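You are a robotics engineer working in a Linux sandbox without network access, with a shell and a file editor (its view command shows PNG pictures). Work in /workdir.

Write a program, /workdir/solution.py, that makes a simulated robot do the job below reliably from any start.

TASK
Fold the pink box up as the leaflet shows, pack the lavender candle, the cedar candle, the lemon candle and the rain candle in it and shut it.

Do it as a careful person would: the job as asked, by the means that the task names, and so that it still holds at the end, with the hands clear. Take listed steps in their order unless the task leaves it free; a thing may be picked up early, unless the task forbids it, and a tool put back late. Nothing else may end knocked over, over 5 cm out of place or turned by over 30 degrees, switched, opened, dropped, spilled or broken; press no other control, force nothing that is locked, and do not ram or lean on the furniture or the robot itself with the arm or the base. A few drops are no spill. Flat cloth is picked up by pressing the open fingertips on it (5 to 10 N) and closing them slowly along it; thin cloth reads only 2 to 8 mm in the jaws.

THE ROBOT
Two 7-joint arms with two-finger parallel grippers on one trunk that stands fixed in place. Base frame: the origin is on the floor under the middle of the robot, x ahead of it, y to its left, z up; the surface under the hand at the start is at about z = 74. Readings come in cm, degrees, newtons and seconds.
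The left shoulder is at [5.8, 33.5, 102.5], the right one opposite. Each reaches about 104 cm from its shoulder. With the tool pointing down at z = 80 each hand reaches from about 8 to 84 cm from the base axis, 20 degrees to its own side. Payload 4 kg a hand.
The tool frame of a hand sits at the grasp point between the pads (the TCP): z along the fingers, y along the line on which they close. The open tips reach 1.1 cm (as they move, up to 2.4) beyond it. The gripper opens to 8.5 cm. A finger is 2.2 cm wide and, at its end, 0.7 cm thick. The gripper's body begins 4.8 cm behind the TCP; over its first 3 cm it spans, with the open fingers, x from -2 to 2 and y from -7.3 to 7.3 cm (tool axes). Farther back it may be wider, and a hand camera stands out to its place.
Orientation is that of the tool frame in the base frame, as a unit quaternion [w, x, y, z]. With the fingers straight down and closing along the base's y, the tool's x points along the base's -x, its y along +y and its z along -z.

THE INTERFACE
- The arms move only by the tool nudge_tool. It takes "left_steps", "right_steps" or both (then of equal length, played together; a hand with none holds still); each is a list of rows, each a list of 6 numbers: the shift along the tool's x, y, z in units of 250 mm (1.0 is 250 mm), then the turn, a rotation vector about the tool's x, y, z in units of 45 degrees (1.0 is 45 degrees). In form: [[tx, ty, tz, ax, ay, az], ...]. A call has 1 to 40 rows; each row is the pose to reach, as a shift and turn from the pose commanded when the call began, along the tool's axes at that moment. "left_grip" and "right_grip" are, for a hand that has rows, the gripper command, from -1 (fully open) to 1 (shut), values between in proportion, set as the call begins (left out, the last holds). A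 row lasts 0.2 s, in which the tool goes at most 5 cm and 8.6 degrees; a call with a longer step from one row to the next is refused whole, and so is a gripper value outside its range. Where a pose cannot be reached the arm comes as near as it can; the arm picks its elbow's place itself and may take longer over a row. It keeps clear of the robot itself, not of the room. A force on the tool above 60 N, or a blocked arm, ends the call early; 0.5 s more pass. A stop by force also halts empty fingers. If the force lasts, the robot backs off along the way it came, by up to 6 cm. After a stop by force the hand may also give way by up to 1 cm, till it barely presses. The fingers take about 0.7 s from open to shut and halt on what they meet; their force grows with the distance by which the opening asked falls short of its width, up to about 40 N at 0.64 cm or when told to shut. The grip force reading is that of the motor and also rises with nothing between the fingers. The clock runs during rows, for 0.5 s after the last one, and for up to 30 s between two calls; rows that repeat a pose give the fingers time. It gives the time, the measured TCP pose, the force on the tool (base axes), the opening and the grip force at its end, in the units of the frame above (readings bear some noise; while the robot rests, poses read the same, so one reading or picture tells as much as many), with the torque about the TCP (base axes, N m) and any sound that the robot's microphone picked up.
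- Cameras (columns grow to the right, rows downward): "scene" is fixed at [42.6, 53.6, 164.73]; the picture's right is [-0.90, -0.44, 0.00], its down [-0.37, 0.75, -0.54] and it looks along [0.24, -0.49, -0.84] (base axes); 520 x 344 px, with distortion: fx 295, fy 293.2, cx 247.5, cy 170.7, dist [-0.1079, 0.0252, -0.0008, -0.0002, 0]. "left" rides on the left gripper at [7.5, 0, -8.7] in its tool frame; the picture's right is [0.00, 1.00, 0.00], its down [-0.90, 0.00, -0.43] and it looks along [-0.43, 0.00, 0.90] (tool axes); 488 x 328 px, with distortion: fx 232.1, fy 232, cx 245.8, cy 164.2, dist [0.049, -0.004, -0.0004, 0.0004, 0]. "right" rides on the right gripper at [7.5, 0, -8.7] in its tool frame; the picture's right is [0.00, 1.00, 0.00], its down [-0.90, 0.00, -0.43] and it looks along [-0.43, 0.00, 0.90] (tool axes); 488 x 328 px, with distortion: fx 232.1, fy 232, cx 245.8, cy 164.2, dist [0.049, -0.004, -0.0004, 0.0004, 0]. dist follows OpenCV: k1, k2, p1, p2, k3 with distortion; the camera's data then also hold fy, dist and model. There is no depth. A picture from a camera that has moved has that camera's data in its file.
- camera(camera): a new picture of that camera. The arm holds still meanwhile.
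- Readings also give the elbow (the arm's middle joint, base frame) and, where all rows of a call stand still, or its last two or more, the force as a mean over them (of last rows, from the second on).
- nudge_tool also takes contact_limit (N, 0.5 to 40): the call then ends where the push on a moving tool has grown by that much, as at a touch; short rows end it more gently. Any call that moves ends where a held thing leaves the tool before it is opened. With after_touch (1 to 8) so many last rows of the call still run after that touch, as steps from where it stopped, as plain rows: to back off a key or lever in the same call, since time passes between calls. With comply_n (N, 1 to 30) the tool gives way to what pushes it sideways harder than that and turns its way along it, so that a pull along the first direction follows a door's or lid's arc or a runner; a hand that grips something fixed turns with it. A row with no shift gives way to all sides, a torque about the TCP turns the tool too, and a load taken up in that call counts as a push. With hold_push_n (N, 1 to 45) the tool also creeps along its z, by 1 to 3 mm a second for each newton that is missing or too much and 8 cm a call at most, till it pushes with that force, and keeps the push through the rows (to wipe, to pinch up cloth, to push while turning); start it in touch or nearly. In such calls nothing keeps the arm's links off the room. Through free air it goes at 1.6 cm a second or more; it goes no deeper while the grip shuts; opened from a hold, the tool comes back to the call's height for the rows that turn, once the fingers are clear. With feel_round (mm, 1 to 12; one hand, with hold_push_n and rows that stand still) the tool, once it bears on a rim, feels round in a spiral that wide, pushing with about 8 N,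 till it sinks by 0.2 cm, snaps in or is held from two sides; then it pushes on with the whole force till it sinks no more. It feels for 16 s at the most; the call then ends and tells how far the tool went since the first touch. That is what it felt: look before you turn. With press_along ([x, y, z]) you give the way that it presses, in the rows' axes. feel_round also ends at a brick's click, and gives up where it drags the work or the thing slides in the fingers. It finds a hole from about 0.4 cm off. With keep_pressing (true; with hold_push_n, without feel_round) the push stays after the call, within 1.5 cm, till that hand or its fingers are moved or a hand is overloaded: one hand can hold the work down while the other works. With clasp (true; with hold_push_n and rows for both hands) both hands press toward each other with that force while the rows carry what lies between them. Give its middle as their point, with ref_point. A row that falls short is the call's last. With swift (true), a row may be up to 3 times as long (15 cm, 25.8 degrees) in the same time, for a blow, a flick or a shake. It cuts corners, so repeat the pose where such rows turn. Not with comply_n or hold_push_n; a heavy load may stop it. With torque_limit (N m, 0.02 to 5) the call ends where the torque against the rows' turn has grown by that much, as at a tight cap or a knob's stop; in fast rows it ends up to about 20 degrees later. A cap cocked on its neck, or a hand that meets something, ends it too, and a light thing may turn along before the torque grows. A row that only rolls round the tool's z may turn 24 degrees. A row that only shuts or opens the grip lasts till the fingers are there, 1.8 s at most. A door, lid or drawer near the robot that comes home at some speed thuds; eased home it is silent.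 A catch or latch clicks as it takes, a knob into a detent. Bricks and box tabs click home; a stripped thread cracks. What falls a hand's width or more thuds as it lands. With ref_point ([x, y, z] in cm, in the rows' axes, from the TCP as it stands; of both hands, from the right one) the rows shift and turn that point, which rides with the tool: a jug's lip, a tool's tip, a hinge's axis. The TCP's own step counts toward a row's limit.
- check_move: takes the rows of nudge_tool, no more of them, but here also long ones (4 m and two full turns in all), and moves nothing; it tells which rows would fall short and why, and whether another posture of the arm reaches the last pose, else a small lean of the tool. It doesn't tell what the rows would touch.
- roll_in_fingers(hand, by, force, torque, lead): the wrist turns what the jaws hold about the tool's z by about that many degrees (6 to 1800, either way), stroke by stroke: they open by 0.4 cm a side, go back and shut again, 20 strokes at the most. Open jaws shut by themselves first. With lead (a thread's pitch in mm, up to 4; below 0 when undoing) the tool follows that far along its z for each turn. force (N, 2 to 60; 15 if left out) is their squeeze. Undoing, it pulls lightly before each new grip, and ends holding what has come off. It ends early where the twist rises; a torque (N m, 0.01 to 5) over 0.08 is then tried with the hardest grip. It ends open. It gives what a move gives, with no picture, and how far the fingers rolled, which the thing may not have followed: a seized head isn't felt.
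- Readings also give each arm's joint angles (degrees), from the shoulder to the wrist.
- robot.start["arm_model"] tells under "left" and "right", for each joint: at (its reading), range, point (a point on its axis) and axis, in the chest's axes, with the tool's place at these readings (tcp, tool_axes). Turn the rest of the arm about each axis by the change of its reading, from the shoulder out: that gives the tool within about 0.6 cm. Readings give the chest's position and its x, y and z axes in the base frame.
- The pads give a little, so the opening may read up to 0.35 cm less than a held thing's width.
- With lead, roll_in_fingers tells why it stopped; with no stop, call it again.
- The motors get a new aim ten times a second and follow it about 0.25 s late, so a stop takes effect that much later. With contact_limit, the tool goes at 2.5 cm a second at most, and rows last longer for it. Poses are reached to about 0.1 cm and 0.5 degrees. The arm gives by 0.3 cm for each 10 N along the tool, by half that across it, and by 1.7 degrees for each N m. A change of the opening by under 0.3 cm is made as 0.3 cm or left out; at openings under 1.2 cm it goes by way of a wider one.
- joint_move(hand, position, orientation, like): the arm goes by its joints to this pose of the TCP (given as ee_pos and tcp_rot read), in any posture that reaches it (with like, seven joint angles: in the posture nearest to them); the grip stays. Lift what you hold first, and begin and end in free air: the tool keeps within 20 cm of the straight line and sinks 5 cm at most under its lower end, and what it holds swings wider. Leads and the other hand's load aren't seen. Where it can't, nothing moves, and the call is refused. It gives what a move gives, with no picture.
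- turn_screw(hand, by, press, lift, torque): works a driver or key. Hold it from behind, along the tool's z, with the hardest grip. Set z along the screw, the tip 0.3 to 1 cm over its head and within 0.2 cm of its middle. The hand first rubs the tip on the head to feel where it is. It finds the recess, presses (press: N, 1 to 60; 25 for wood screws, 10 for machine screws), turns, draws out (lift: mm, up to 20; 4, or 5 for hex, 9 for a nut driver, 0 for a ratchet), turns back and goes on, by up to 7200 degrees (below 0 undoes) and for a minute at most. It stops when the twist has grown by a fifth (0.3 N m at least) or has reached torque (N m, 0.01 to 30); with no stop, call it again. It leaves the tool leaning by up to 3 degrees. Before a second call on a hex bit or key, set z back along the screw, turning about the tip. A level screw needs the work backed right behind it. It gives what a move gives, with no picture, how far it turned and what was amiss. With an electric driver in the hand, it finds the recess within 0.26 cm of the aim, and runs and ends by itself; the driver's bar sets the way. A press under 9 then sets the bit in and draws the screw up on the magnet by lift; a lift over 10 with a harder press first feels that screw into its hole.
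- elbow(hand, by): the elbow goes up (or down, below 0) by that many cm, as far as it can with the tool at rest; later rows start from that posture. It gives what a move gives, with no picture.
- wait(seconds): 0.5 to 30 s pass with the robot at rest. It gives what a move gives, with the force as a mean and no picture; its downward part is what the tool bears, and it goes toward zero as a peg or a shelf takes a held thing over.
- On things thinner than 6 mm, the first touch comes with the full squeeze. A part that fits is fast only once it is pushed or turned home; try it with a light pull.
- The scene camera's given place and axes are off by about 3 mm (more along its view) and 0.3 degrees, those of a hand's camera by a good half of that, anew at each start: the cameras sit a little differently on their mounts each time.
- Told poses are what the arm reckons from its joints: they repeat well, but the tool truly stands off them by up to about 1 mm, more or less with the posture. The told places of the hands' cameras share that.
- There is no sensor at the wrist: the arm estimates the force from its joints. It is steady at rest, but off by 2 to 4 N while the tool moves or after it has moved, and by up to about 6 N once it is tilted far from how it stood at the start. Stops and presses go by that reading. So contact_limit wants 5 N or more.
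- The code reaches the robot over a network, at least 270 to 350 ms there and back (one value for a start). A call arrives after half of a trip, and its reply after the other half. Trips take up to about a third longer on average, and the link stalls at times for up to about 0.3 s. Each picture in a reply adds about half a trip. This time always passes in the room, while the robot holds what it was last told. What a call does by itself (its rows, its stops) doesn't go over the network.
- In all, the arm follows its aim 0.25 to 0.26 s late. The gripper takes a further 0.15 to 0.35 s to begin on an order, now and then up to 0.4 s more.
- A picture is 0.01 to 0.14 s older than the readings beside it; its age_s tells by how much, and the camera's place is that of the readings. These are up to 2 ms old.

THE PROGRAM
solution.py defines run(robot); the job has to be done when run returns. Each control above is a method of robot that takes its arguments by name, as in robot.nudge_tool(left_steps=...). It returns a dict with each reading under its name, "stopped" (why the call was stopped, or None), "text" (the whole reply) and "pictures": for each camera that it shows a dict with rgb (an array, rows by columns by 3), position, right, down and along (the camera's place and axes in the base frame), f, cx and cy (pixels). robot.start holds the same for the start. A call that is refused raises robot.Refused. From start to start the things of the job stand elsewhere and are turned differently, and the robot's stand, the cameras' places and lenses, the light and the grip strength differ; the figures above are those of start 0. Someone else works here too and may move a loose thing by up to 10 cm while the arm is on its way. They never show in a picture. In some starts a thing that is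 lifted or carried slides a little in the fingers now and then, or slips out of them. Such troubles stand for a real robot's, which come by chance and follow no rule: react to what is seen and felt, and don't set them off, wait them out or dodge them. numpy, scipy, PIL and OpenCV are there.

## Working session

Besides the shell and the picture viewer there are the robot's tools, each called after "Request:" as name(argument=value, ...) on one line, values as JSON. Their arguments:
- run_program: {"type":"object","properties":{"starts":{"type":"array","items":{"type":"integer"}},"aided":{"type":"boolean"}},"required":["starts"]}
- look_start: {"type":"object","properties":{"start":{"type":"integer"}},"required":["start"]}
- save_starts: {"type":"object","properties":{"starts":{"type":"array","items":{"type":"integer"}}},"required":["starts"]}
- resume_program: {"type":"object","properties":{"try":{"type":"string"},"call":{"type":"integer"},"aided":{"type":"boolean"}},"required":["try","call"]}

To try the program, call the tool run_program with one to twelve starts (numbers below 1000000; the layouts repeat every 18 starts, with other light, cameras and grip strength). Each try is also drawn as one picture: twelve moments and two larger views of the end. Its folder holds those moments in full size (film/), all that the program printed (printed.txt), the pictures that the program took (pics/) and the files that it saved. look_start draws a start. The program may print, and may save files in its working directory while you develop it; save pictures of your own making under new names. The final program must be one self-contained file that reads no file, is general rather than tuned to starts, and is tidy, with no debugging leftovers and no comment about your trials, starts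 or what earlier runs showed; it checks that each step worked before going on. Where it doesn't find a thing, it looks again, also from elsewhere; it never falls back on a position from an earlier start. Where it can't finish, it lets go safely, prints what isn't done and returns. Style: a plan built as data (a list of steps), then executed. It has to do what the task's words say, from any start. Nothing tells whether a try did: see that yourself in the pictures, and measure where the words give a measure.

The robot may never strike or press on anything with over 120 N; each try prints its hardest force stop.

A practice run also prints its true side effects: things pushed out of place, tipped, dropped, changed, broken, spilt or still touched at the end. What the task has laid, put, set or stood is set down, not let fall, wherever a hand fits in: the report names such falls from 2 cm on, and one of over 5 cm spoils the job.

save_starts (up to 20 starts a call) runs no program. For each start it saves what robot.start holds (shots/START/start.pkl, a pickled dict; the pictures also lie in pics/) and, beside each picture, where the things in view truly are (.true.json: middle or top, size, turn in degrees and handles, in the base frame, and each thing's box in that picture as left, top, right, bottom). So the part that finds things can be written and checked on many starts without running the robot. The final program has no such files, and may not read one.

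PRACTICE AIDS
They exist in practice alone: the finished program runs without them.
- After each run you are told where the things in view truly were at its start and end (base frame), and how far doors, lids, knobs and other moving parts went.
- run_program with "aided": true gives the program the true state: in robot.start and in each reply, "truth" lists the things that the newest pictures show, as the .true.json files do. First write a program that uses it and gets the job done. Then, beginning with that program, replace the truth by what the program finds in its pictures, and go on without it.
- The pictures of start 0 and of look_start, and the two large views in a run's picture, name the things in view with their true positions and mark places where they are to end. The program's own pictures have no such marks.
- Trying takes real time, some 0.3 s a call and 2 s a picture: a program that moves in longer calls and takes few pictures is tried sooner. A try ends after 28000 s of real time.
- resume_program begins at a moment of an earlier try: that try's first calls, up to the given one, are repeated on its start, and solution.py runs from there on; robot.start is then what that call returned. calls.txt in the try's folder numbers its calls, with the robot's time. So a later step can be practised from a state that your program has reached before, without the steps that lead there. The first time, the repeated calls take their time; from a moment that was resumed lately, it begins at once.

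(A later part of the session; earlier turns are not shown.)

```bash
cd /workdir && ls && wc -l src/*.py solution.py && cat src/4_job.py
```

```text
my
pics
runs
shots
solution.py
src
start0
   175 src/1_model.py
   306 src/2_vision.py
   225 src/3_hands.py
   629 src/4_job.py
  1335 solution.py
  2670 total


# ---------------------------------------------------------------- the job

STATION_Y, STATION_INSET = 0.0, 3.8
WORK_ROOM = [(25, -40, 25), (10, 0, 36), (4, -56, 0)]
GRASP_HEIGHT, CARRY_HEIGHT = 2.6, 4.3
SLOT = 3.2

Pair = namedtuple('Pair', 'name hand y hinge length')
SIDES = Pair(side_name, 'left', 0.0, 8.15, 5.15)
WINGS = Pair(wing_name, 'right', -23.0, 7.75, 4.25)


class GiveUp(Exception):
    """A step that could not be done in all its tries."""


class Job:
    """What is known of the scene, and the actions that the plan is made of."""

    def __init__(self, robot):
        self.hands = Hands(robot)
        self.first_views = [View(robot.start['pictures'][hand], self.hands.mounts[hand]) for hand in HANDS]
        self.box = place_roughly(self.first_views, Box(65, 0, 0), range(-40, 41, 4))
        self.edge = None
        self.overview = []
        self.candles = {}
        self.peaks = {}
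        self.carrying = None
        self.wall_pressed = False

    # ------------------------------------------------------------ running the plan

    def achieve(self, step):
        """Act and look in turn until the step's check holds."""
        for _ in range(step.tries):
            if step.check(self, 0):
                return
            for need in step.needs:
                self.achieve(need)
            try:
                step.action(self)
            except Trouble as trouble:
                print(f'{step.goal}: {trouble}')
                self.back_off()
            self.observe(step.folds)
        if not step.check(self, 1):
            raise GiveUp(step.goal)

    def back_off(self):
        """Set down whatever is held, then draw both hands back along their fingers and up."""
        hands = self.hands
        if self.carrying:
            self.set_down()
        for hand in sorted(HANDS, key=lambda hand: hands.force(hand)[2]):
            pose = hands.aim[hand]
            back = shifted(pose, -4 * pose.axes[:, 2])
            try:
                hands.move({hand: [back, shifted(back, Z * max(0, TABLE + 16 - back.position[2]))]}, pace=1.5)
            except Trouble as trouble:
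                print(f'backing off: {trouble}')

    # ------------------------------------------------------------ looking

    def standby(self, hand, shift=(0, 0, 0)):
        """A pose above the box from which the hand's camera sees its half of it; the two stand apart in x and in y."""
        ahead, lean = (4, 0) if hand == 'left' else (-3, -12)
        x, y = self.box.x + ahead, self.box.y - 6 + 14 * OUTWARD[hand]
        axes = tool(x=lean - 2 * max(0, x - 64), y=10 * OUTWARD[hand])
        return Pose(np.array([min(x, 64), y, TABLE + max(23, self.box.height() + 9)]) + shift, axes)

    def look_from(self, poses):
        self.hands.move({hand: self.hands.rolled(hand, pose) for hand, pose in poses.items()})
        for hand in poses:
            if self.hands.width(hand) > 0.5:
                self.hands.grip(hand, 0)
        self.hands.settle()
        return [self.hands.look(hand) for hand in poses]

    def observe(self, expected):
        """Fit the box and the candles to new pictures, from other places too if the first do not bear the fit out."""
        for shift in ((0, 0, 0), (-5, 5, 3), (0, -6, 4), (-9, 0, 6)):
            views = self.look_from({hand: self.standby(hand, shift) for hand in HANDS})
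            box = fit_box(views, self.box, expected)
            if borne_out(views, box) > 0.5:
                self.box = box
                self.note_candles(views)
                return views
        raise GiveUp('find the box')

    def note_candles(self, views):
        for name in CANDLE_HUES:
            spot = find_candle(views, name)
            if spot is not None:
                self.candles[name] = spot

    def search_table(self):
        """Look over both sides of the table until every candle is found."""
        for x, y, lean in ((68, 36, -26), (56, 36, -4), (66, 18, -26), (58, 48, -12)):
            views = self.look_from({hand: Pose(np.array([x, y * OUTWARD[hand], TABLE + 24]), tool(x=lean)) for hand in HANDS})
            self.overview += views
            self.note_candles(views)
            if len(self.candles) == len(CANDLE_HUES) and x < 60:
                return

    def survey(self):
        """Find the blank, the candles and the table's edge, and learn how the cameras sit on their mounts."""
        self.overview = self.observe({})
        self.search_table()
        views = [view for view in self.first_views + self.overview
                 if np.divide(*np.add(support([view], self.box, PANELS, reach=4), (0, 1))) > 0.6]
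        self.box = refine(views, self.box, {}, mounts=list(self.hands.mounts.values()), reaches=(5, 3, 2, 2))
        self.note_candles(self.overview)
        self.edge = find_edge(self.overview)

    def surveyed(self, _):
        return self.edge is not None and len(self.candles) == len(CANDLE_HUES)

    # ------------------------------------------------------------ the work place

    def inset(self, y):
        """How far inside the table's edge the box's middle line runs at this place along it."""
        point = self.box.at((0, y, 0))
        return point[0] - self.edge @ (1, point[1])

    def station(self):
        """The place at which the blank's near side overhangs the edge."""
        return Box(self.edge @ (1, STATION_Y) + STATION_INSET, STATION_Y, -np.degrees(self.edge[1]), self.box.folds)

    def at_station(self, lenient):
        astray = max(abs(self.inset(y) - STATION_INSET) for y in (12, -32))
        return astray < 0.9 + 0.3 * lenient and abs(self.box.y - STATION_Y) < 3

    def flap_overhangs(self, lenient):
        return self.at_station(lenient) and self.inset(-33) < 4.35 + 0.3 * lenient

    def wing_overhangs(self, lenient):
        return 2 < self.inset(-21) < 6 + lenient and 1.5 < self.inset(4) < 8 and abs(self.box.y - STATION_Y) < 4

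    def in_the_way(self, spot, margin=0.0):
        """Whether a candle here would be met by the blank on its way to the station or by the hands at work there."""
        station = self.station()
        x, y, _ = station.local(spot)
        if any(x < far + margin and low - margin < y < high + margin for far, low, high in WORK_ROOM):
            return True
        corners = np.vstack([panel.corners for panel in PANELS.values()])
        swept = cv2.convexHull(np.float32([box.at(corners)[:, :2] for box in (self.box, station)]).reshape(-1, 2))
        return cv2.pointPolygonTest(swept, (float(spot[0]), float(spot[1])), True) > -5 - margin

    def to_clear(self):
        return [name for name, spot in self.candles.items() if self.in_the_way(spot)]

    def drag_to_station(self):
        """Slide the blank under two fingertips, each a little too far, since it lags behind them.

        Once the back wall is raised both press on the lid, for one on either side of its crease would flatten that again.
        """
        box, goal = self.box, self.station()
        goal = goal.moved(0, np.clip(box.y - goal.y, -1, 1), 0)
        down, pressed, dragged, up = {}, {}, {}, {}
        places = ((-17, 28), (-27.5, -20)) if box['back wall'] > 18 else ((0, 5), (-24, -10))
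        for hand, (y, tilt) in zip(HANDS, places):
            spot, lean = (0, y), tool(y=tilt)
            start, end = (fingertip(place, (*spot, CARD - 0.6), lean) for place in (box, goal))
            way = end.position - start.position
            length = np.linalg.norm(way)
            beyond = unit(way) * min(1.5 * length, 0.65 + 0.12 * length, 1.8)
            down[hand], pressed[hand], dragged[hand] = descent(box, spot, lean), [start], [shifted(end, beyond)]
            up[hand] = [shifted(pose, beyond) for pose in descent(goal, spot, lean)[::-1]]
        self.hands.move(down, pace=2.5)
        self.hands.move(pressed, pace=0.3)
        self.hands.move(dragged, pace=0.5, spin=1)
        self.hands.move(up, pace=2.5)
        self.box = goal

    # ------------------------------------------------------------ folding

    def peak(self, crease, usual, wanted, most):
        """How far to bend a crease: as usual at first, and then further by about twice what it fell short."""
        last = self.peaks.get(crease)
        self.peaks[crease] = usual if last is None else min(most, last + np.clip(2 * (wanted - self.box[crease]), 4, 20))
        return self.peaks[crease]

    def hold(self, hand, spot, lean, ready):
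        """Press the card down with one hand, after bringing the other to its ready pose alongside."""
        hands, way = self.hands, descent(self.box, spot, lean)
        hands.move({hand: hands.rolled(hand, way[0]), OTHER[hand]: hands.rolled(OTHER[hand], ready)})
        hands.move({hand: way[1:]}, pace=2.5)
        self.press(hand)

    def press(self, hand):
        """From just over the card, bear on it."""
        self.hands.move({hand: [shifted(self.hands.aim[hand], -1.9 * Z)]}, pace=0.3)
        if self.hands.force(hand)[2] < 5:
            raise Trouble('the holding hand does not bear on the card')

    def crease(self, holder, spot, lean, approach, stroke, leave, pace=0.7):
        """While one hand holds the card, the other comes up, makes its stroke, takes it back and leaves."""
        hands, worker = self.hands, OTHER[holder]
        over_lid = 20 * sin(self.box['back wall']) * Z
        self.hold(holder, spot, lean, ready=shifted(approach[0], over_lid))
        hands.move({worker: approach}, pace=2.5)
        hands.move({worker: stroke}, pace=pace)
        hands.move({worker: leave}, pace=1.5)
        hands.move({holder: descent(self.box, spot, lean)[::-1], worker: [shifted(leave[-1], over_lid)]}, pace=2.5)

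    def kink_far(self, pair):
        """Tip the blank up about a far crease while the panel beyond it is held, so that this comes to stand off the table."""
        box, out = self.box, OUTWARD[pair.hand]
        y, lean, width = pair.y - 2 * out, tool(x=-40, y=-12 * out), 2 * pair.hinge + pair.length
        top = self.peak(pair.name(FAR) + ' kink', 65, 90, 80)
        stroke = [behind_panel(box, (pair.hinge, y), -X, width, a, lean, 1.8) for a in np.linspace(-5, top, 15)]
        edge = pair.hinge - width
        approach = [fingertip(box, (edge + dx, y, z), lean) for dx, z in ((-5, 9), (-4.7, -2), (-0.2, -2))]
        self.crease(pair.hand, (pair.hinge + 2.45, pair.y + 1.5 * out), tool(x=3, y=25 * out),
                    approach, stroke, stroke[::-1] + approach[::-1], pace=1.5)

    def fold_near(self, pair, usual, wanted):
        """Fold an overhanging panel up and over from below."""
        box, out, name = self.box, OUTWARD[pair.hand], pair.name(NEAR)
        y, first = pair.y - 1.5 * out, max(-10, box[name] - 25)
        angles = np.linspace(first, self.peak(name, usual, wanted, 172), 18)
        stroke = [behind_panel(box, (-pair.hinge, y), -X, pair.length, a, tool(x=-40 + 0.4 * max(0, a - 80), y=-12 * out))
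                  for a in angles]
        beside = shifted(stroke[0], -3.5 * box.axes[:, 0])
        away = [fingertip(box, (-13, y, z), tool(x=-30, y=-12 * out)) for z in (5, 11)]
        self.crease(pair.hand, (2.5, pair.y + 4.3 * out), tool(y=30 * out), [shifted(beside, 11 * Z), beside], stroke,
                    [pose for pose, a in zip(stroke, angles) if a > 70][::-1] + away)

    def fold_far(self, pair, usual, wanted):
        """Fold a kinked panel up and over, with the fingertips coming along the table."""
        box, out, name = self.box, OUTWARD[pair.hand], pair.name(FAR)
        y, lean = pair.y + 2 * out, tool(x=3, y=20 * out)
        angles = np.linspace(max(10, box[name] - 25), self.peak(name, usual, wanted, 172), 17)
        stroke = [behind_panel(box, (pair.hinge, y), X, pair.length, a, lean, lowest=0.4) for a in angles]
        beside = shifted(stroke[0], 1.5 * box.axes[:, 0])
        self.crease(OTHER[pair.hand], (-1.5, pair.y - 4.3 * out), tool(y=-28 * out), [shifted(beside, 10 * Z), beside], stroke,
                    [pose for pose, a in zip(stroke, angles) if a > 65][::-1] + [fingertip(box, (12.5, y, 10), lean)])

    def fold_ears(self, end, wanted):
        """Sweep each ear inward with the back of one finger, then pinch it against its side wall."""
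        hands, box = self.hands, self.box
        worker = 'left' if end > 0 else 'right'
        lean = tool(y=8 * end, roll=90)

        def jaws(side, inside, beyond, width=5.3, z=2.7):
            return fingertip(box, (side * (8.15 - inside + width / 2), end * (9.45 + beyond), z), lean, width)

        sides = [side for side in (FAR, NEAR) if box[ear_name(side, end)] < wanted]
        for side in sides:
            sweep = [(-5.8, 2.0), (-3.2, 3.2), (-0.1, 3.3), (2.0, 2.4), (3.4, 0.4), (3.65, -3)]
            if box[ear_name(side, end)] > 65:
                sweep = sweep[3:]
            ready = jaws(side, *sweep[0], z=10)
            if side == sides[0]:
                self.hold(OTHER[worker], (0, -2.8 * end), tool(y=-22 if end > 0 else 30), ready)
            hands.move({worker: [ready, jaws(side, *sweep[0])]}, grips={worker: 5.3})
            hands.move({worker: [jaws(side, *place) for place in sweep]}, pace=0.7)
            last = 4.7 * sin(self.peak(ear_name(side, end), 166, wanted, 172))
            for inside, beyond, width in ((2.7, -4, 3.2), (last, -4.6, last + 0.3)):
                hands.move({worker: [jaws(side, inside, beyond, width)]}, pace=0.3, grips={worker: width})
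            hands.move({worker: [jaws(side, 2.7, -4, 3.2)]}, pace=0.3, grips={worker: 4.2})
            hands.move({worker: [jaws(side, 3.4, -2, 4.2), jaws(side, 3.0, 1.2, 4.2), jaws(side, 3.0, 1.2, 4.2, z=10)]}, pace=1.2)
        hands.lift(OTHER[worker], 11)

    def crease_inner_wall(self):
        """Break in the two close creases over which the front wall is to roll, the outer one first."""
        hands, box = self.hands, self.box
        lean, holding = tool(x=-8, y=45), tool(y=-42)

        def stroke(first, last):
            angles = np.linspace(first, last, abs(last - first) // 10 + 1)
            return [behind_panel(box, (np.interp(a, (50, 90), (-7.2, -1)), 14.43), Y, 5.0, a, lean, 1.3) for a in angles]

        light, full = stroke(-10, 36), stroke(-10, 140)
        beside = shifted(light[0], 3 * box.axes[:, 1])
        self.hold('right', (0, 14.75), holding, ready=shifted(beside, 11 * Z))
        hands.move({'left': [beside, light[0]]}, pace=2.5)
        hands.move({'left': light}, pace=0.8)
        hands.move({'left': light[::-1]}, pace=1.5)
        hands.move({'right': [fingertip(box, (0, 14.4, 2), holding), descent(box, (0, 11), holding)[-1]]}, pace=1)
        self.press('right')
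        hands.move({'left': full}, pace=0.8)
        hands.move({'left': stroke(130, 70) + [fingertip(box, (-7.2, 21, z), lean) for z in (4, 11)]}, pace=2)
        hands.lift('right', 11)
< truncated lines 301-375 >
...""
        hands, box = self.hands, self.box
        lean, spot, holding = tool(y=-45), (0, -21), tool(y=22)
        angles = np.linspace(max(25, box['flap'] - 10), self.peak('flap', 100, 53, 125), 9)
        stroke = [behind_panel(box, (-3.5, -30.1), -Y, 4.35, a, lean, 1.3, lowest=1.0) for a in angles]
        away = [fingertip(box, (-3.5, -39, z), lean) for z in (3, 20)]
        hands.move({'right': away[::-1]})
        self.hold('left', spot, holding, ready=stroke[0])
        hands.move({'right': stroke}, pace=0.7)
        hands.move({'right': stroke[:1:-1] + away}, pace=1.5)
        hands.move({'left': descent(box, spot, holding)[::-1]}, pace=2.5)

    def push_back(self):
        """Push the tray wholly onto the table with the open fingertips."""
        hands, box, station = self.hands, self.box, self.station()
        goal = Box(station.x - STATION_INSET + 10.3, box.y, station.yaw, box.folds)

        def tips(place, x, z):
            return fingertip(place, (x, -3.6, z), tool(), OPEN)

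        hands.move({'left': [tips(box, -11.5, 12)], 'right': [self.standby('right', (0, -12, 0))]}, grips={'left': OPEN})
        hands.move({'left': [tips(box, -11.5, 2.5), tips(box, -9.6, 2.5)]}, pace=2)
        hands.move({'left': [tips(goal, -9.4, 2.5)]}, pace=1, spin=2)
        hands.move({'left': [tips(goal, -11.5, 2.5), tips(goal, -11.5, 14)]})
        self.box = goal

    # ------------------------------------------------------------ the candles

    def obstacles(self, but):
        """Points on the box's edges and on the rims of all candles but one."""
        rim = np.column_stack([CANDLE_RADIUS * ROUND, np.full(len(ROUND), CANDLE_HEIGHT)])
        return cKDTree(np.vstack([self.box.edges()] + [spot + rim for name, spot in self.candles.items() if name != but]))

    def grasp(self, name):
        """The hand and the pose for a candle: clear of the box and the other candles, and as upright as can be."""
        spot, obstacles = self.candles[name], self.obstacles(but=name)
        hand = 'left' if spot[1] > self.box.y - 6 else 'right'
        options = []
        for roll in range(-90, 91, 15):
            for lean in range(-30, 31, 3):
                pose = Pose(spot + Z * GRASP_HEIGHT, turn(Z, roll) @ tool(x=lean))
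                if self.hands.reaches(hand, shifted(pose, 8 * Z)):
                    room = clearance(obstacles, [drawn_back(pose, rise) for rise in np.arange(0, 20, 1.5)])
                    options.append((15 * min(room, 2) - abs(lean) - abs(roll) / 15, pose))
        if not options:
            raise Trouble(f'the {name} candle is out of reach')
        return hand, max(options, key=lambda option: option[0])[1]

    def pick_up(self, name):
        """Hover over a candle, look at it once more and take it; returns the hand and the pose in which it was taken."""
        hands = self.hands
        for _ in range(3):
            hand, pose = self.grasp(name)
            high = drawn_back(pose, self.standby(hand).position[2] - pose.position[2])
            high = shifted(high, X * min(0, 66 - high.position[0]))
            aside = self.standby(OTHER[hand], (-2, 18 * OUTWARD[OTHER[hand]], 0))
            hands.move({hand: [high, drawn_back(pose, 8)], OTHER[hand]: [aside]}, grips={hand: 7.8})
            hands.settle()
            spot = find_candle([hands.look(hand)], name)
            last = self.candles.pop(name)
            if spot is None:
                hands.move({hand: [high]})
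                self.search_table()
                raise Trouble(f'the {name} candle was not where it had been')
            self.candles[name] = spot
            if np.linalg.norm(spot - last) < 2:
                break
            hands.move({hand: [high]})
        pose = Pose(spot + Z * GRASP_HEIGHT, pose.axes)
        hands.move({hand: [drawn_back(pose, 4.5)]})
        if hands.move({hand: [pose]}, pace=0.5, touch=10):
            raise Trouble(f'the fingers met something beside the {name} candle')
        hands.grip(hand, 4.6)
        if not 4.75 < hands.width(hand) < 5.4:
            hands.grip(hand, 7.8)
            raise Trouble(f'the {name} candle is not in the jaws')
        self.carrying = (name, hand)
        return hand, pose

    def carry(self, way, pace=3.0):
        name, hand = self.carrying
        self.hands.move({hand: way}, pace=pace, loaded=True)
        if self.hands.width(hand) < 4.75:
            raise Trouble(f'the {name} candle slipped out')

    def set_down(self, floor=0.0, opening=7.0):
        """Lower the held candle until it stands, and let go of it."""
        (name, hand), self.carrying = self.carrying, None
        hands = self.hands
        pose = hands.aim[hand]
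        if hands.width(hand) > 4.75:
            hands.move({hand: [shifted(pose, Z * (TABLE + floor + GRASP_HEIGHT - 0.1 - pose.position[2]))]}, pace=0.3, touch=7)
        hands.grip(hand, opening)
        self.candles[name] = np.r_[pose.position[:2], TABLE]

    def park(self, name):
        """Stand a candle on the nearest bare spot that is out of the way and in easy reach."""
        start = self.candles[name]
        hand, pose = self.grasp(name)
        others, obstacles = [spot for key, spot in self.candles.items() if key != name], self.obstacles(but=name)
        spots = ground(np.arange(self.edge[0] + 6, 80, 1.5), np.arange(20, 51, 1.5) * OUTWARD[hand], TABLE).reshape(-1, 3)
        for spot in sorted(spots, key=lambda spot: np.linalg.norm(spot - start)):
            way = (shifted(drawn_back(pose, CARRY_HEIGHT), (spot - start) * share) for share in np.linspace(0.2, 1, 9))
            if (all(np.linalg.norm(spot - other) > 9.5 for other in others) and not self.in_the_way(spot, 1.5)
                    and self.hands.reaches(hand, Pose(spot + 13 * Z, tool())) and is_bare(self.overview, spot)
                    and clearance(obstacles, way) > 0):
                break
        else:
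            raise Trouble(f'there is no free spot for the {name} candle')
        hand, pose = self.pick_up(name)
        over = Pose(spot + Z * (GRASP_HEIGHT + CARRY_HEIGHT), pose.axes)
        self.carry([drawn_back(pose, CARRY_HEIGHT), over, shifted(over, -3 * Z)])
        self.set_down()
        self.hands.lift(hand, 12)

    def clear_work_room(self):
        self.park(self.to_clear()[0])

    def packed(self, name):
        return name in self.candles and max(abs(self.box.local(self.candles[name])[:2])) < 5.8

    def pack(self, name):
        """Stand a candle in a free corner of the tray; one that is too far off to take upright is fetched nearer first."""
        if name not in self.candles:
            return self.search_table()
        hand, pose = self.grasp(name)
        if pose.axes[2, 2] > -cos(4):
            return self.park(name)
        hand, pose = self.pick_up(name)
        box, out = self.box, OUTWARD[hand]
        inside = [box.local(self.candles[key])[:2] for key in self.candles if self.packed(key)]
        corners = [np.array([x, y * out]) * SLOT for y in (1, -1) for x in (1, -1)]
        slot = max(corners, key=lambda corner: min([4.5] + [np.linalg.norm(corner - other) for other in inside]))
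        axes = box.axes @ tool(roll=45 * np.sign(slot[0] * slot[1]))
        behind_lid = box.local(pose.position)[1] < -8
        height = max(19.5, box.height() + GRASP_HEIGHT + 2) if behind_lid else 10.5
        way_in = [Pose(box.at((slot[0], slot[1] - 8 * behind_lid, height)), axes), Pose(box.at((*slot, 10.5)), axes)]
        lifted = self.hands.within_reach(hand, shifted(pose, Z * (height - GRASP_HEIGHT)))
        self.carry([shifted(pose, Z * CARRY_HEIGHT), lifted, *way_in])
        self.carry([Pose(box.at((*slot, 7)), axes)], pace=1.5)
        self.set_down(floor=CARD, opening=6.0)
        self.hands.move({hand: way_in[::-1]}, pace=3)
        del self.candles[name]

    # ------------------------------------------------------------ shutting

    def straddle(self, wall, lean, back=0.0):
        """The right hand's pose with the lower of its open fingers behind the back wall and the upper behind the lid."""
        along, face = Z * sin(wall) - Y * cos(wall), Y * sin(wall) + Z * cos(wall)
        point = np.array([0, -8.65 - back, CARD / 2]) + 3.95 * along - CARD / 2 * face
        return fingertip(self.box, point, tool(y=-lean), OPEN, OPEN / 2)

    def corner(self, y, z):
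        """The left hand's pose with the leading corner of its shut fingers at this place on the box's middle plane."""
        return fingertip(self.box, (0, y, z), tool(y=45), 0, 0.72)

    def shut(self):
        """Back the front wall with one hand, slip the other under the lid and tip that over."""
        hands, box = self.hands, self.box
        behind = [fingertip(box, (0, -38, 22), tool(y=-40)), fingertip(box, (0, -35, 10), tool(y=-70)), self.straddle(45, 70, 22)]
        hands.move({'left': [self.corner(13, 12)], 'right': behind[:1]})
        hands.move({'left': [self.corner(11, 4.4)], 'right': behind[1:]})
        hands.move({'left': [self.corner(8.6, 4.4)]}, pace=0.7)
        try:
            self.tip_lid_over()
        except Trouble:
            hands.move({'left': [self.corner(24, 16)]}, pace=1.5)
            hands.move({'right': [self.straddle(45, 70, 10), self.straddle(45, 70, 22)]}, pace=1, spin=3)
            raise
        off = shifted(hands.aim['right'], box.axes @ (0, -1, 0.5))
        hands.move({'right': [off, shifted(off, box.axes @ (0, -1, 8))]}, pace=0.7)
        self.press_lid_flush()

    def tip_lid_over(self):
        """Stand the back wall up and turn the lid down with the upper finger, while the other hand steers the flap in."""
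        hands, corner, straddle = self.hands, self.corner, self.straddle

        def steer(radius, angle):
            return corner(radius * cos(angle) - 8.65, radius * sin(angle) + 5.28)

        for back, width in ((15.5, 0), (0, OPEN)):
            hands.grip('right', width)
            if hands.move({'right': [straddle(45, 70, back)]}, pace=0.5, touch=15):
                raise Trouble('the lid does not give way')
        hands.move({'right': [straddle(70, 70), straddle(88, 62), straddle(90, 50), straddle(90, 38)]}, pace=0.7, spin=3)
        hands.move({'left': [corner(12, 4.4), steer(22, 15), steer(20.5, 24)]}, pace=1.5)
        hands.move({'left': [steer(18.5, 24), steer(17, 22.5), steer(15.3, 20)]}, pace=0.6)
        hands.move({'left': [steer(15.3, 14), steer(15.3, 8)], 'right': [straddle(90, 31), straddle(90, 25)]}, pace=0.4, spin=1.6)
        hands.move({'left': [steer(15.5, 5.5), steer(16.1, 5.5)], 'right': [straddle(90, 21), straddle(90, 18)]}, pace=0.2, spin=1)
        hands.move({'left': [corner(10.5, 7), corner(12, 12)]}, pace=1)
        if hands.force('right')[2] > 9:
            raise Trouble('the lid is caught on the way down')
        hands.move({'right': [straddle(90, 9)]}, spin=1.5)

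    def press_lid_flush(self):
        hands, flush = self.hands, fingertip(self.box, (0, 5.5, 5.3), tool(y=45), 0, -0.72)
        hands.move({'left': [shifted(flush, 6 * Z)]})
        caught = hands.move({'left': [flush]}, pace=0.25, touch=15)
        hands.lift('left', 7)
        if caught:
            raise Trouble('the lid does not go down flush')

    def is_shut(self, lenient):
        box = self.box
        return box['back wall'] > 80 and box['back wall'] + box['lid'] > 177 - lenient


# ---------------------------------------------------------------- the plan

Step = namedtuple('Step', 'goal action check folds needs tries', defaults=({}, (), 3))


def folding(goal, action, folds, needs=()):
    """A step that is done once its creases rest at no less than the first of their two angles; the second is usual."""
    def check(job, lenient):
        return all(job.box[name] >= least * (1 - 0.07 * lenient) for name, (least, _) in folds.items())

    return Step(goal, action, check, {name: usual for name, (_, usual) in folds.items()}, needs)


def packing(name):
    return Step(f'pack the {name} candle', lambda job: job.pack(name), lambda job, _: job.packed(name), tries=9)


CLEAR = Step('move the candles out of the way', Job.clear_work_room, lambda job, _: not job.to_clear(), tries=9)
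PLACE = Step('drag the blank to the edge', Job.drag_to_station, Job.at_station, needs=(CLEAR,), tries=6)
AT_EDGE = (CLEAR, PLACE)
FLAP_OVER_EDGE = (CLEAR, PLACE._replace(check=Job.flap_overhangs))
WING_OVER_EDGE = (CLEAR, PLACE._replace(check=Job.wing_overhangs))
ROLL = Step('roll the front wall over the ears', Job.roll_front_wall, Job.rolled_over,
            {'front wall': 90, 'wall top': 75, 'inner wall': 103}, (CLEAR,))

PLAN = [
    Step('find the blank, the candles and the edge of the table', Job.survey, Job.surveyed),
    folding('kink the far side', lambda job: job.kink_far(SIDES), {'far side': (14, 22)}, AT_EDGE),
    folding('fold up the near side', lambda job: job.fold_near(SIDES, 166, 85),
            {'near side': (82, 84), 'near front ear': (-90, 0), 'near back ear': (-90, 0)}, AT_EDGE),
    folding('fold up the far side', lambda job: job.fold_far(SIDES, 172, 85),
            {'far side': (82, 84), 'far front ear': (-90, 0), 'far back ear': (-90, 0)}, AT_EDGE),
    folding('turn in the back ears', lambda job: job.fold_ears(-1, 85),
            {'far back ear': (85, 90), 'near back ear': (85, 90)}, (CLEAR,)),
    folding('turn in the front ears', lambda job: job.fold_ears(1, 82),
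            {'far front ear': (82, 90), 'near front ear': (82, 90)}, (CLEAR,)),
    Step('crease the inner wall', Job.crease_inner_wall, lambda job, _: job.box['wall top'] + job.box['inner wall'] > 55,
         {'wall top': 50, 'inner wall': 22}, AT_EDGE),
    folding('lift the front wall', Job.lift_front_wall, {'front wall': (25, 34)}, AT_EDGE),
    ROLL,
    Step('press the tabs home', Job.lock_front_wall, Job.tabs_home, {'wall top': 90, 'inner wall': 90}, (ROLL,)),
    folding('raise the back wall', Job.fold_back_wall, {'back wall': (22, 30), 'lid': (-90, 11)}, FLAP_OVER_EDGE),
    folding('kink the far wing', lambda job: job.kink_far(WINGS), {'far wing': (14, 22)}, WING_OVER_EDGE),
    folding('fold up the near wing', lambda job: job.fold_near(WINGS, 172, 93), {'near wing': (89, 93)}, WING_OVER_EDGE),
    folding('fold up the far wing', lambda job: job.fold_far(WINGS, 170, 93), {'far wing': (89, 93)}, WING_OVER_EDGE),
    folding('crease the flap', Job.fold_flap, {'flap': (42, 53)}, WING_OVER_EDGE),
    Step('push the tray back onto the table', Job.push_back, lambda job, _: job.inset(0) > 9),
    *map(packing, CANDLE_HUES),
    Step('shut the lid', Job.shut, Job.is_shut, {'back wall': 88, 'lid': 92, 'flap': 88}),
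]


def run(robot):
    job = Job(robot)
    for number, step in enumerate(PLAN):
        try:
            job.achieve(step)
        except (GiveUp, Trouble) as failure:
            job.back_off()
            print(f'Stopped at: {failure}. Not done: ' + '; '.join(later.goal for later in PLAN[number:]) + '.')
            return
    print('The box is folded, packed and shut.')
```

```bash
cd /workdir && sed -n 298,378p src/4_job.py; cat src/1_model.py
```

```text
        return fingertip(self.box, (0, y, z), tool(y=lean), width, -width / 2)

    def roll_front_wall(self):
        """Stand the front wall up with one finger while the other turns the inner wall over it, then pinch the two.

        The inner wall has to ride up a little on its tabs, which the pads' friction hinders, so the pinch is taken afresh.
        """
        hands, outer = self.hands, self.outer_pad
        self.hold('right', (0, -4), tool(y=-30), ready=outer(20, 10, 50))
        hands.move({'left': [outer(19, 2, 50), outer(17, 1.6, 50)]}, grips={'left': 4.5})
        hands.move({'left': [outer(14.5, 1.6, 50), outer(12, 3, 50), outer(9.1, 3.9, 50), outer(9.05, 3.8, 5), outer(9.2, 3.8, -10)]},
                   pace=0.7, spin=4)
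        for width, z, lean in ((3.9, 3.0, -8), (3.2, 2.2, -5), (2.3, 1.6, -2), (1.2, 1.8, 0)):
            hands.move({'left': [outer(9 - 0.04 * lean, z, lean, width)] * 4}, grips={'left': width})
        for _ in range(4):
            hands.move({'left': [outer(9, 1.4, 0, 2.6)] * 4}, grips={'left': 2.6})
            hands.move({'left': [outer(9, 1.5, 0, 1.3)] * 4 + [outer(8.9, 1.7, 0, 0.9)] * 3}, grips={'left': 0.4})
            if hands.width('left') < 1.1:
                break
        hands.grip('left', 3)
        hands.lift('left', 9)
        hands.lift('right', 11)

    def lock_front_wall(self):
        """Press the doubled wall's tabs home. Where they stand beside their slots, pinch them over these and push them in."""
        hands, outer = self.hands, self.outer_pad
        self.press_front_wall()
        if not self.tabs_home(0):
            hands.move({'left': [outer(9.6, 10, 0, 3)]}, grips={'left': 3})
            hands.move({'left': [outer(9.6, 2.4, 0, 3)]}, pace=1)
            hands.move({'left': [outer(9, 2.4, 0, 1.3)] * 4 + [outer(8.8, 2.4, 0, 0.9)] * 3}, grips={'left': 0.4})
            hands.move({'left': [outer(8.8, 0.9, 0, 0.9)]}, pace=0.15)
            hands.grip('left', 3)
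            hands.lift('left', 8)
            hands.grip('left', 0)
            self.press_front_wall()

    def press_front_wall(self):
        above = fingertip(self.box, (0, 8.2, 6.3), tool())
        self.hands.move({'left': [shifted(above, 4 * Z), above]})
        self.hands.move({'left': [shifted(above, -2.1 * Z)]}, pace=0.2)
        self.hands.lift('left', 6)
        self.wall_pressed = True

    def tabs_home(self, lenient):
        return self.wall_pressed and self.hands.sounds.count('click') >= 2 - lenient

    def rolled_over(self, lenient):
        box = self.box
        return box['front wall'] > 83 and box['front wall'] + box['wall top'] + box['inner wall'] > 260 - 3 * lenient

    def fold_back_wall(self):
        """Lift the lid by the flap's overhanging corner, go in under it and push the back wall upright."""
        box, corner = self.box, -self.inset(-33) - 1.6
        lift = [behind_panel(box, (np.interp(a, (8, 30), (corner, 0)), -8.65), -Y, 25.8, a,
                             tool(x=np.interp(a, (8, 30), (-8, 0)), y=np.interp(a, (8, 40), (-45, -70))), 2.0)
                for a in np.linspace(-2, 48, 11)]
        push = [behind_panel(box, (0, -8.65), -Y, 5.15, a, tool(y=-62)) for a in np.linspace(55, 90, 6)]
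        beside, behind = shifted(lift[0], -4 * box.axes[:, 1]), shifted(push[0], box.axes @ (0, -2, 0.7))
        self.crease('left', (0, -2), tool(y=12), [shifted(beside, 12 * Z), beside], lift + [behind] + push,
                    [behind, fingertip(box, (0, -36, 7), tool(y=-62)), fingertip(box, (0, -38, 18), tool(y=-40))], pace=1)

    def fold_flap(self):
        """Press the lid down onto a waiting finger and crease the flap only lightly: its spring keeps the lid shut."""
        hands, box = self.hands, self.box
        lean, spot, holding = tool(y=-45), (0, -21), tool(y=22)
        angles = np.linspace(max(25, box['flap'] - 10), self.peak('flap', 100, 53, 125), 9)
        stroke = [behind_panel(box, (-3.5, -30.1), -Y, 4.35, a, lean, 1.3, lowest=1.0) for a in angles]
        away = [fingertip(box, (-3.5, -39, z), lean) for z in (3, 20)]
        hands.move({'right': away[::-1]})
        self.hold('left', spot, holding, ready=stroke[0])
        hands.move({'right': stroke}, pace=0.7)
        hands.move({'right': stroke[:1:-1] + away}, pace=1.5)
        hands.move({'left': descent(box, spot, holding)[::-1]}, pace=2.5)

    def push_back(self):
        """Push the tray wholly onto the table with the open fingertips."""
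        hands, box, station = self.hands, self.box, self.station()
        goal = Box(station.x - STATION_INSET + 10.3, box.y, station.yaw, box.folds)

        def tips(place, x, z):
"""Fold a mailer box from its flat blank, pack four candles in it and shut it.

Flat card cannot be lifted off a bare top, so the blank is first dragged until one long side overhangs
the table's edge. One hand then holds the card down while a fingertip of the other creases a panel well
past its place, since the card springs back by about half. Between the steps a jointed model of the box is
fitted to the hand cameras' pictures; it tells where the box lies and whether each fold has taken.

Lengths are in cm and angles in degrees. The box's own frame has its origin under the middle of its base,
x away from the robot, y toward its front wall and z up.
"""
from collections import namedtuple

import cv2
import numpy as np
from scipy.ndimage import gaussian_filter1d, map_coordinates
from scipy.spatial import cKDTree
from scipy.spatial.transform import Rotation

X, Y, Z = np.eye(3)
TABLE = 74.0
CARD = 0.26
NEAR, FAR = -1, 1


# ---------------------------------------------------------------- geometry

def unit(v):
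    v = np.asarray(v, float)
    return v / np.linalg.norm(v, axis=-1, keepdims=True)


def turn(axis, degrees):
    """Rotation matrix about an axis."""
    return cv2.Rodrigues(unit(axis) * np.radians(degrees))[0]


def cos(degrees):
    return np.cos(np.radians(degrees))


def sin(degrees):
    return np.sin(np.radians(degrees))


# ---------------------------------------------------------------- the box

class Panel:
    """A convex piece of the flat blank. Its first edge is the crease that joins it to its parent."""

    def __init__(self, parent, outline, creases=()):
        self.parent = parent
        self.corners = np.array([(x, y, CARD / 2) for x, y in outline])
        sides = np.roll(self.corners, -1, axis=0) - self.corners
        outward = np.cross(unit(sides), Z)
        outward *= np.sign(np.sum(outward * (self.corners - self.corners.mean(0)), axis=1))[:, None]
        self.hinge, self.leaves = self.corners[0], -outward[0]
        self.normals = np.vstack([Z, -Z, outward])
        self.offsets = np.r_[CARD, 0, np.sum(outward * self.corners, axis=1)]
        self.pink = np.array([True, True] + [i == 0 or i in creases for i in range(len(sides))])
        counts = [max(1, round(np.linalg.norm(side) / 0.6)) for side in sides]
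        self.points = np.array([corner + side * (i + 0.5) / n
                                for corner, side, n in zip(self.corners, sides, counts) for i in range(n)])
        self.tangents = np.repeat(unit(sides), counts, axis=0)


def strip(x0, y0, x1, y1):
    """Outline between two lines across the blank, given by their half widths and their places."""
    return [(-x0, y0), (x0, y0), (x1, y1), (-x1, y1)]


def side_name(side):
    return 'near side' if side == NEAR else 'far side'


def ear_name(side, end):
    return ('near ' if side == NEAR else 'far ') + ('front ear' if end > 0 else 'back ear')


def wing_name(side):
    return 'near wing' if side == NEAR else 'far wing'


def blank():
    panels = {
        'base': Panel(None, strip(8.15, -8.65, 8.15, 8.65), creases=(1, 2, 3)),
        'front wall': Panel('base', strip(8.2, 8.65, 8.2, 13.75), creases=(2,)),
        'wall top': Panel('front wall', strip(7.9, 13.75, 7.9, 14.43), creases=(2,)),
        'inner wall': Panel('wall top', strip(7.9, 14.43, 7.62, 19.43)),
        'back wall': Panel('base', strip(8.2, -8.65, 8.2, -13.8), creases=(2,)),
        'lid': Panel('back wall', strip(7.75, -13.8, 7.75, -30.1), creases=(1, 2, 3)),
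        'flap': Panel('lid', strip(7.2, -30.1, 6.1, -34.45)),
    }
    side = [(8.15, -8.35), (8.15, 8.35), (13.3, 8.35), (13.3, -8.35)]
    ear = [(8.45, 8.35), (13.1, 8.35), (13.1, 12.25), (12.1, 14.23), (8.45, 14.23)]
    wing = [(7.75, -29.5), (7.75, -14.5), (8.9, -14.85), (10.2, -16), (11.2, -17.3), (12, -19.2), (12, -27.9)]
    for s in (NEAR, FAR):
        panels[side_name(s)] = Panel('base', [(s * x, y) for x, y in side], creases=(1, 3))
        panels[wing_name(s)] = Panel('lid', [(s * x, y) for x, y in wing])
        for end in (1, -1):
            panels[ear_name(s, end)] = Panel(side_name(s), [(s * x, end * y) for x, y in ear])
    return panels


PANELS = blank()
CREASES = [name for name in PANELS if name != 'base']


class Box:
    """Where the box lies on the table and how far each of its creases is folded."""

    def __init__(self, x, y, yaw, folds=None):
        self.x, self.y, self.yaw = x, y, yaw
        self.folds = dict(folds or dict.fromkeys(CREASES, 0.0))
        self.origin, self.axes = np.array([x, y, TABLE]), turn(Z, yaw)

    def __getitem__(self, crease):
        return self.folds[crease]

    def at(self, point):
        """A point of the box's frame in the robot's base frame."""
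        return self.origin + np.asarray(point, float) @ self.axes.T

    def local(self, point):
        return (np.asarray(point, float) - self.origin) @ self.axes

    def moved(self, dx, dy, dyaw):
        return Box(self.x + dx, self.y + dy, self.yaw + dyaw, self.folds)

    def folded(self, folds):
        return Box(self.x, self.y, self.yaw, {**self.folds, **folds})

    def frames(self):
        """For each panel, the rotation and shift that take it from the flat blank to its place."""
        frames = {'base': (self.axes, self.origin)}
        for name in CREASES:
            panel = PANELS[name]
            axes, origin = frames[panel.parent]
            fold = turn(np.cross(panel.leaves, Z), self.folds[name])
            frames[name] = (axes @ fold, origin + axes @ (panel.hinge - fold @ panel.hinge))
        return frames

    def edges(self):
        """Points along the edges of all panels."""
        return np.vstack([PANELS[name].points @ axes.T + origin for name, (axes, origin) in self.frames().items()])

    def height(self):
        return self.edges()[:, 2].max() - TABLE

    def cast(self, eye, rays):
        """For each ray from the eye, how far off it meets the box and on which panel's pink (0 for none, or a cut edge)."""
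        shape, rays = rays.shape[:-1], rays.reshape(-1, 3).astype(np.float32)
        depth, pink = np.full(len(rays), np.inf, np.float32), np.zeros(len(rays), int)
        for number, (name, (axes, origin)) in enumerate(self.frames().items(), 1):
            panel = PANELS[name]
            corners = unit(panel.corners @ axes.T + origin - eye)
            middle = unit(corners.mean(0))
            near = np.flatnonzero(rays @ middle >= np.cos(np.arccos((corners @ middle).min()) + 0.03))
            normals = panel.normals @ axes.T
            slope = normals.astype(np.float32) @ rays[near].T + 1e-9
            reach = (panel.offsets + normals @ (origin - eye)).astype(np.float32)[:, None] / slope
            entries = np.where(slope < 0, reach, 0)
            entry = entries.max(0)
            hit = (entry < np.where(slope > 0, reach, np.inf).min(0)) & (entry < depth[near])
            depth[near[hit]], pink[near[hit]] = entry[hit], number * panel.pink[entries[:, hit].argmax(0)]
        return depth.reshape(shape), pink.reshape(shape)


def family(names):
    """These panels and all that hang on them."""
    found = set(names)
    for name in CREASES:
        if PANELS[name].parent in found:
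            found.add(name)
    return found
```

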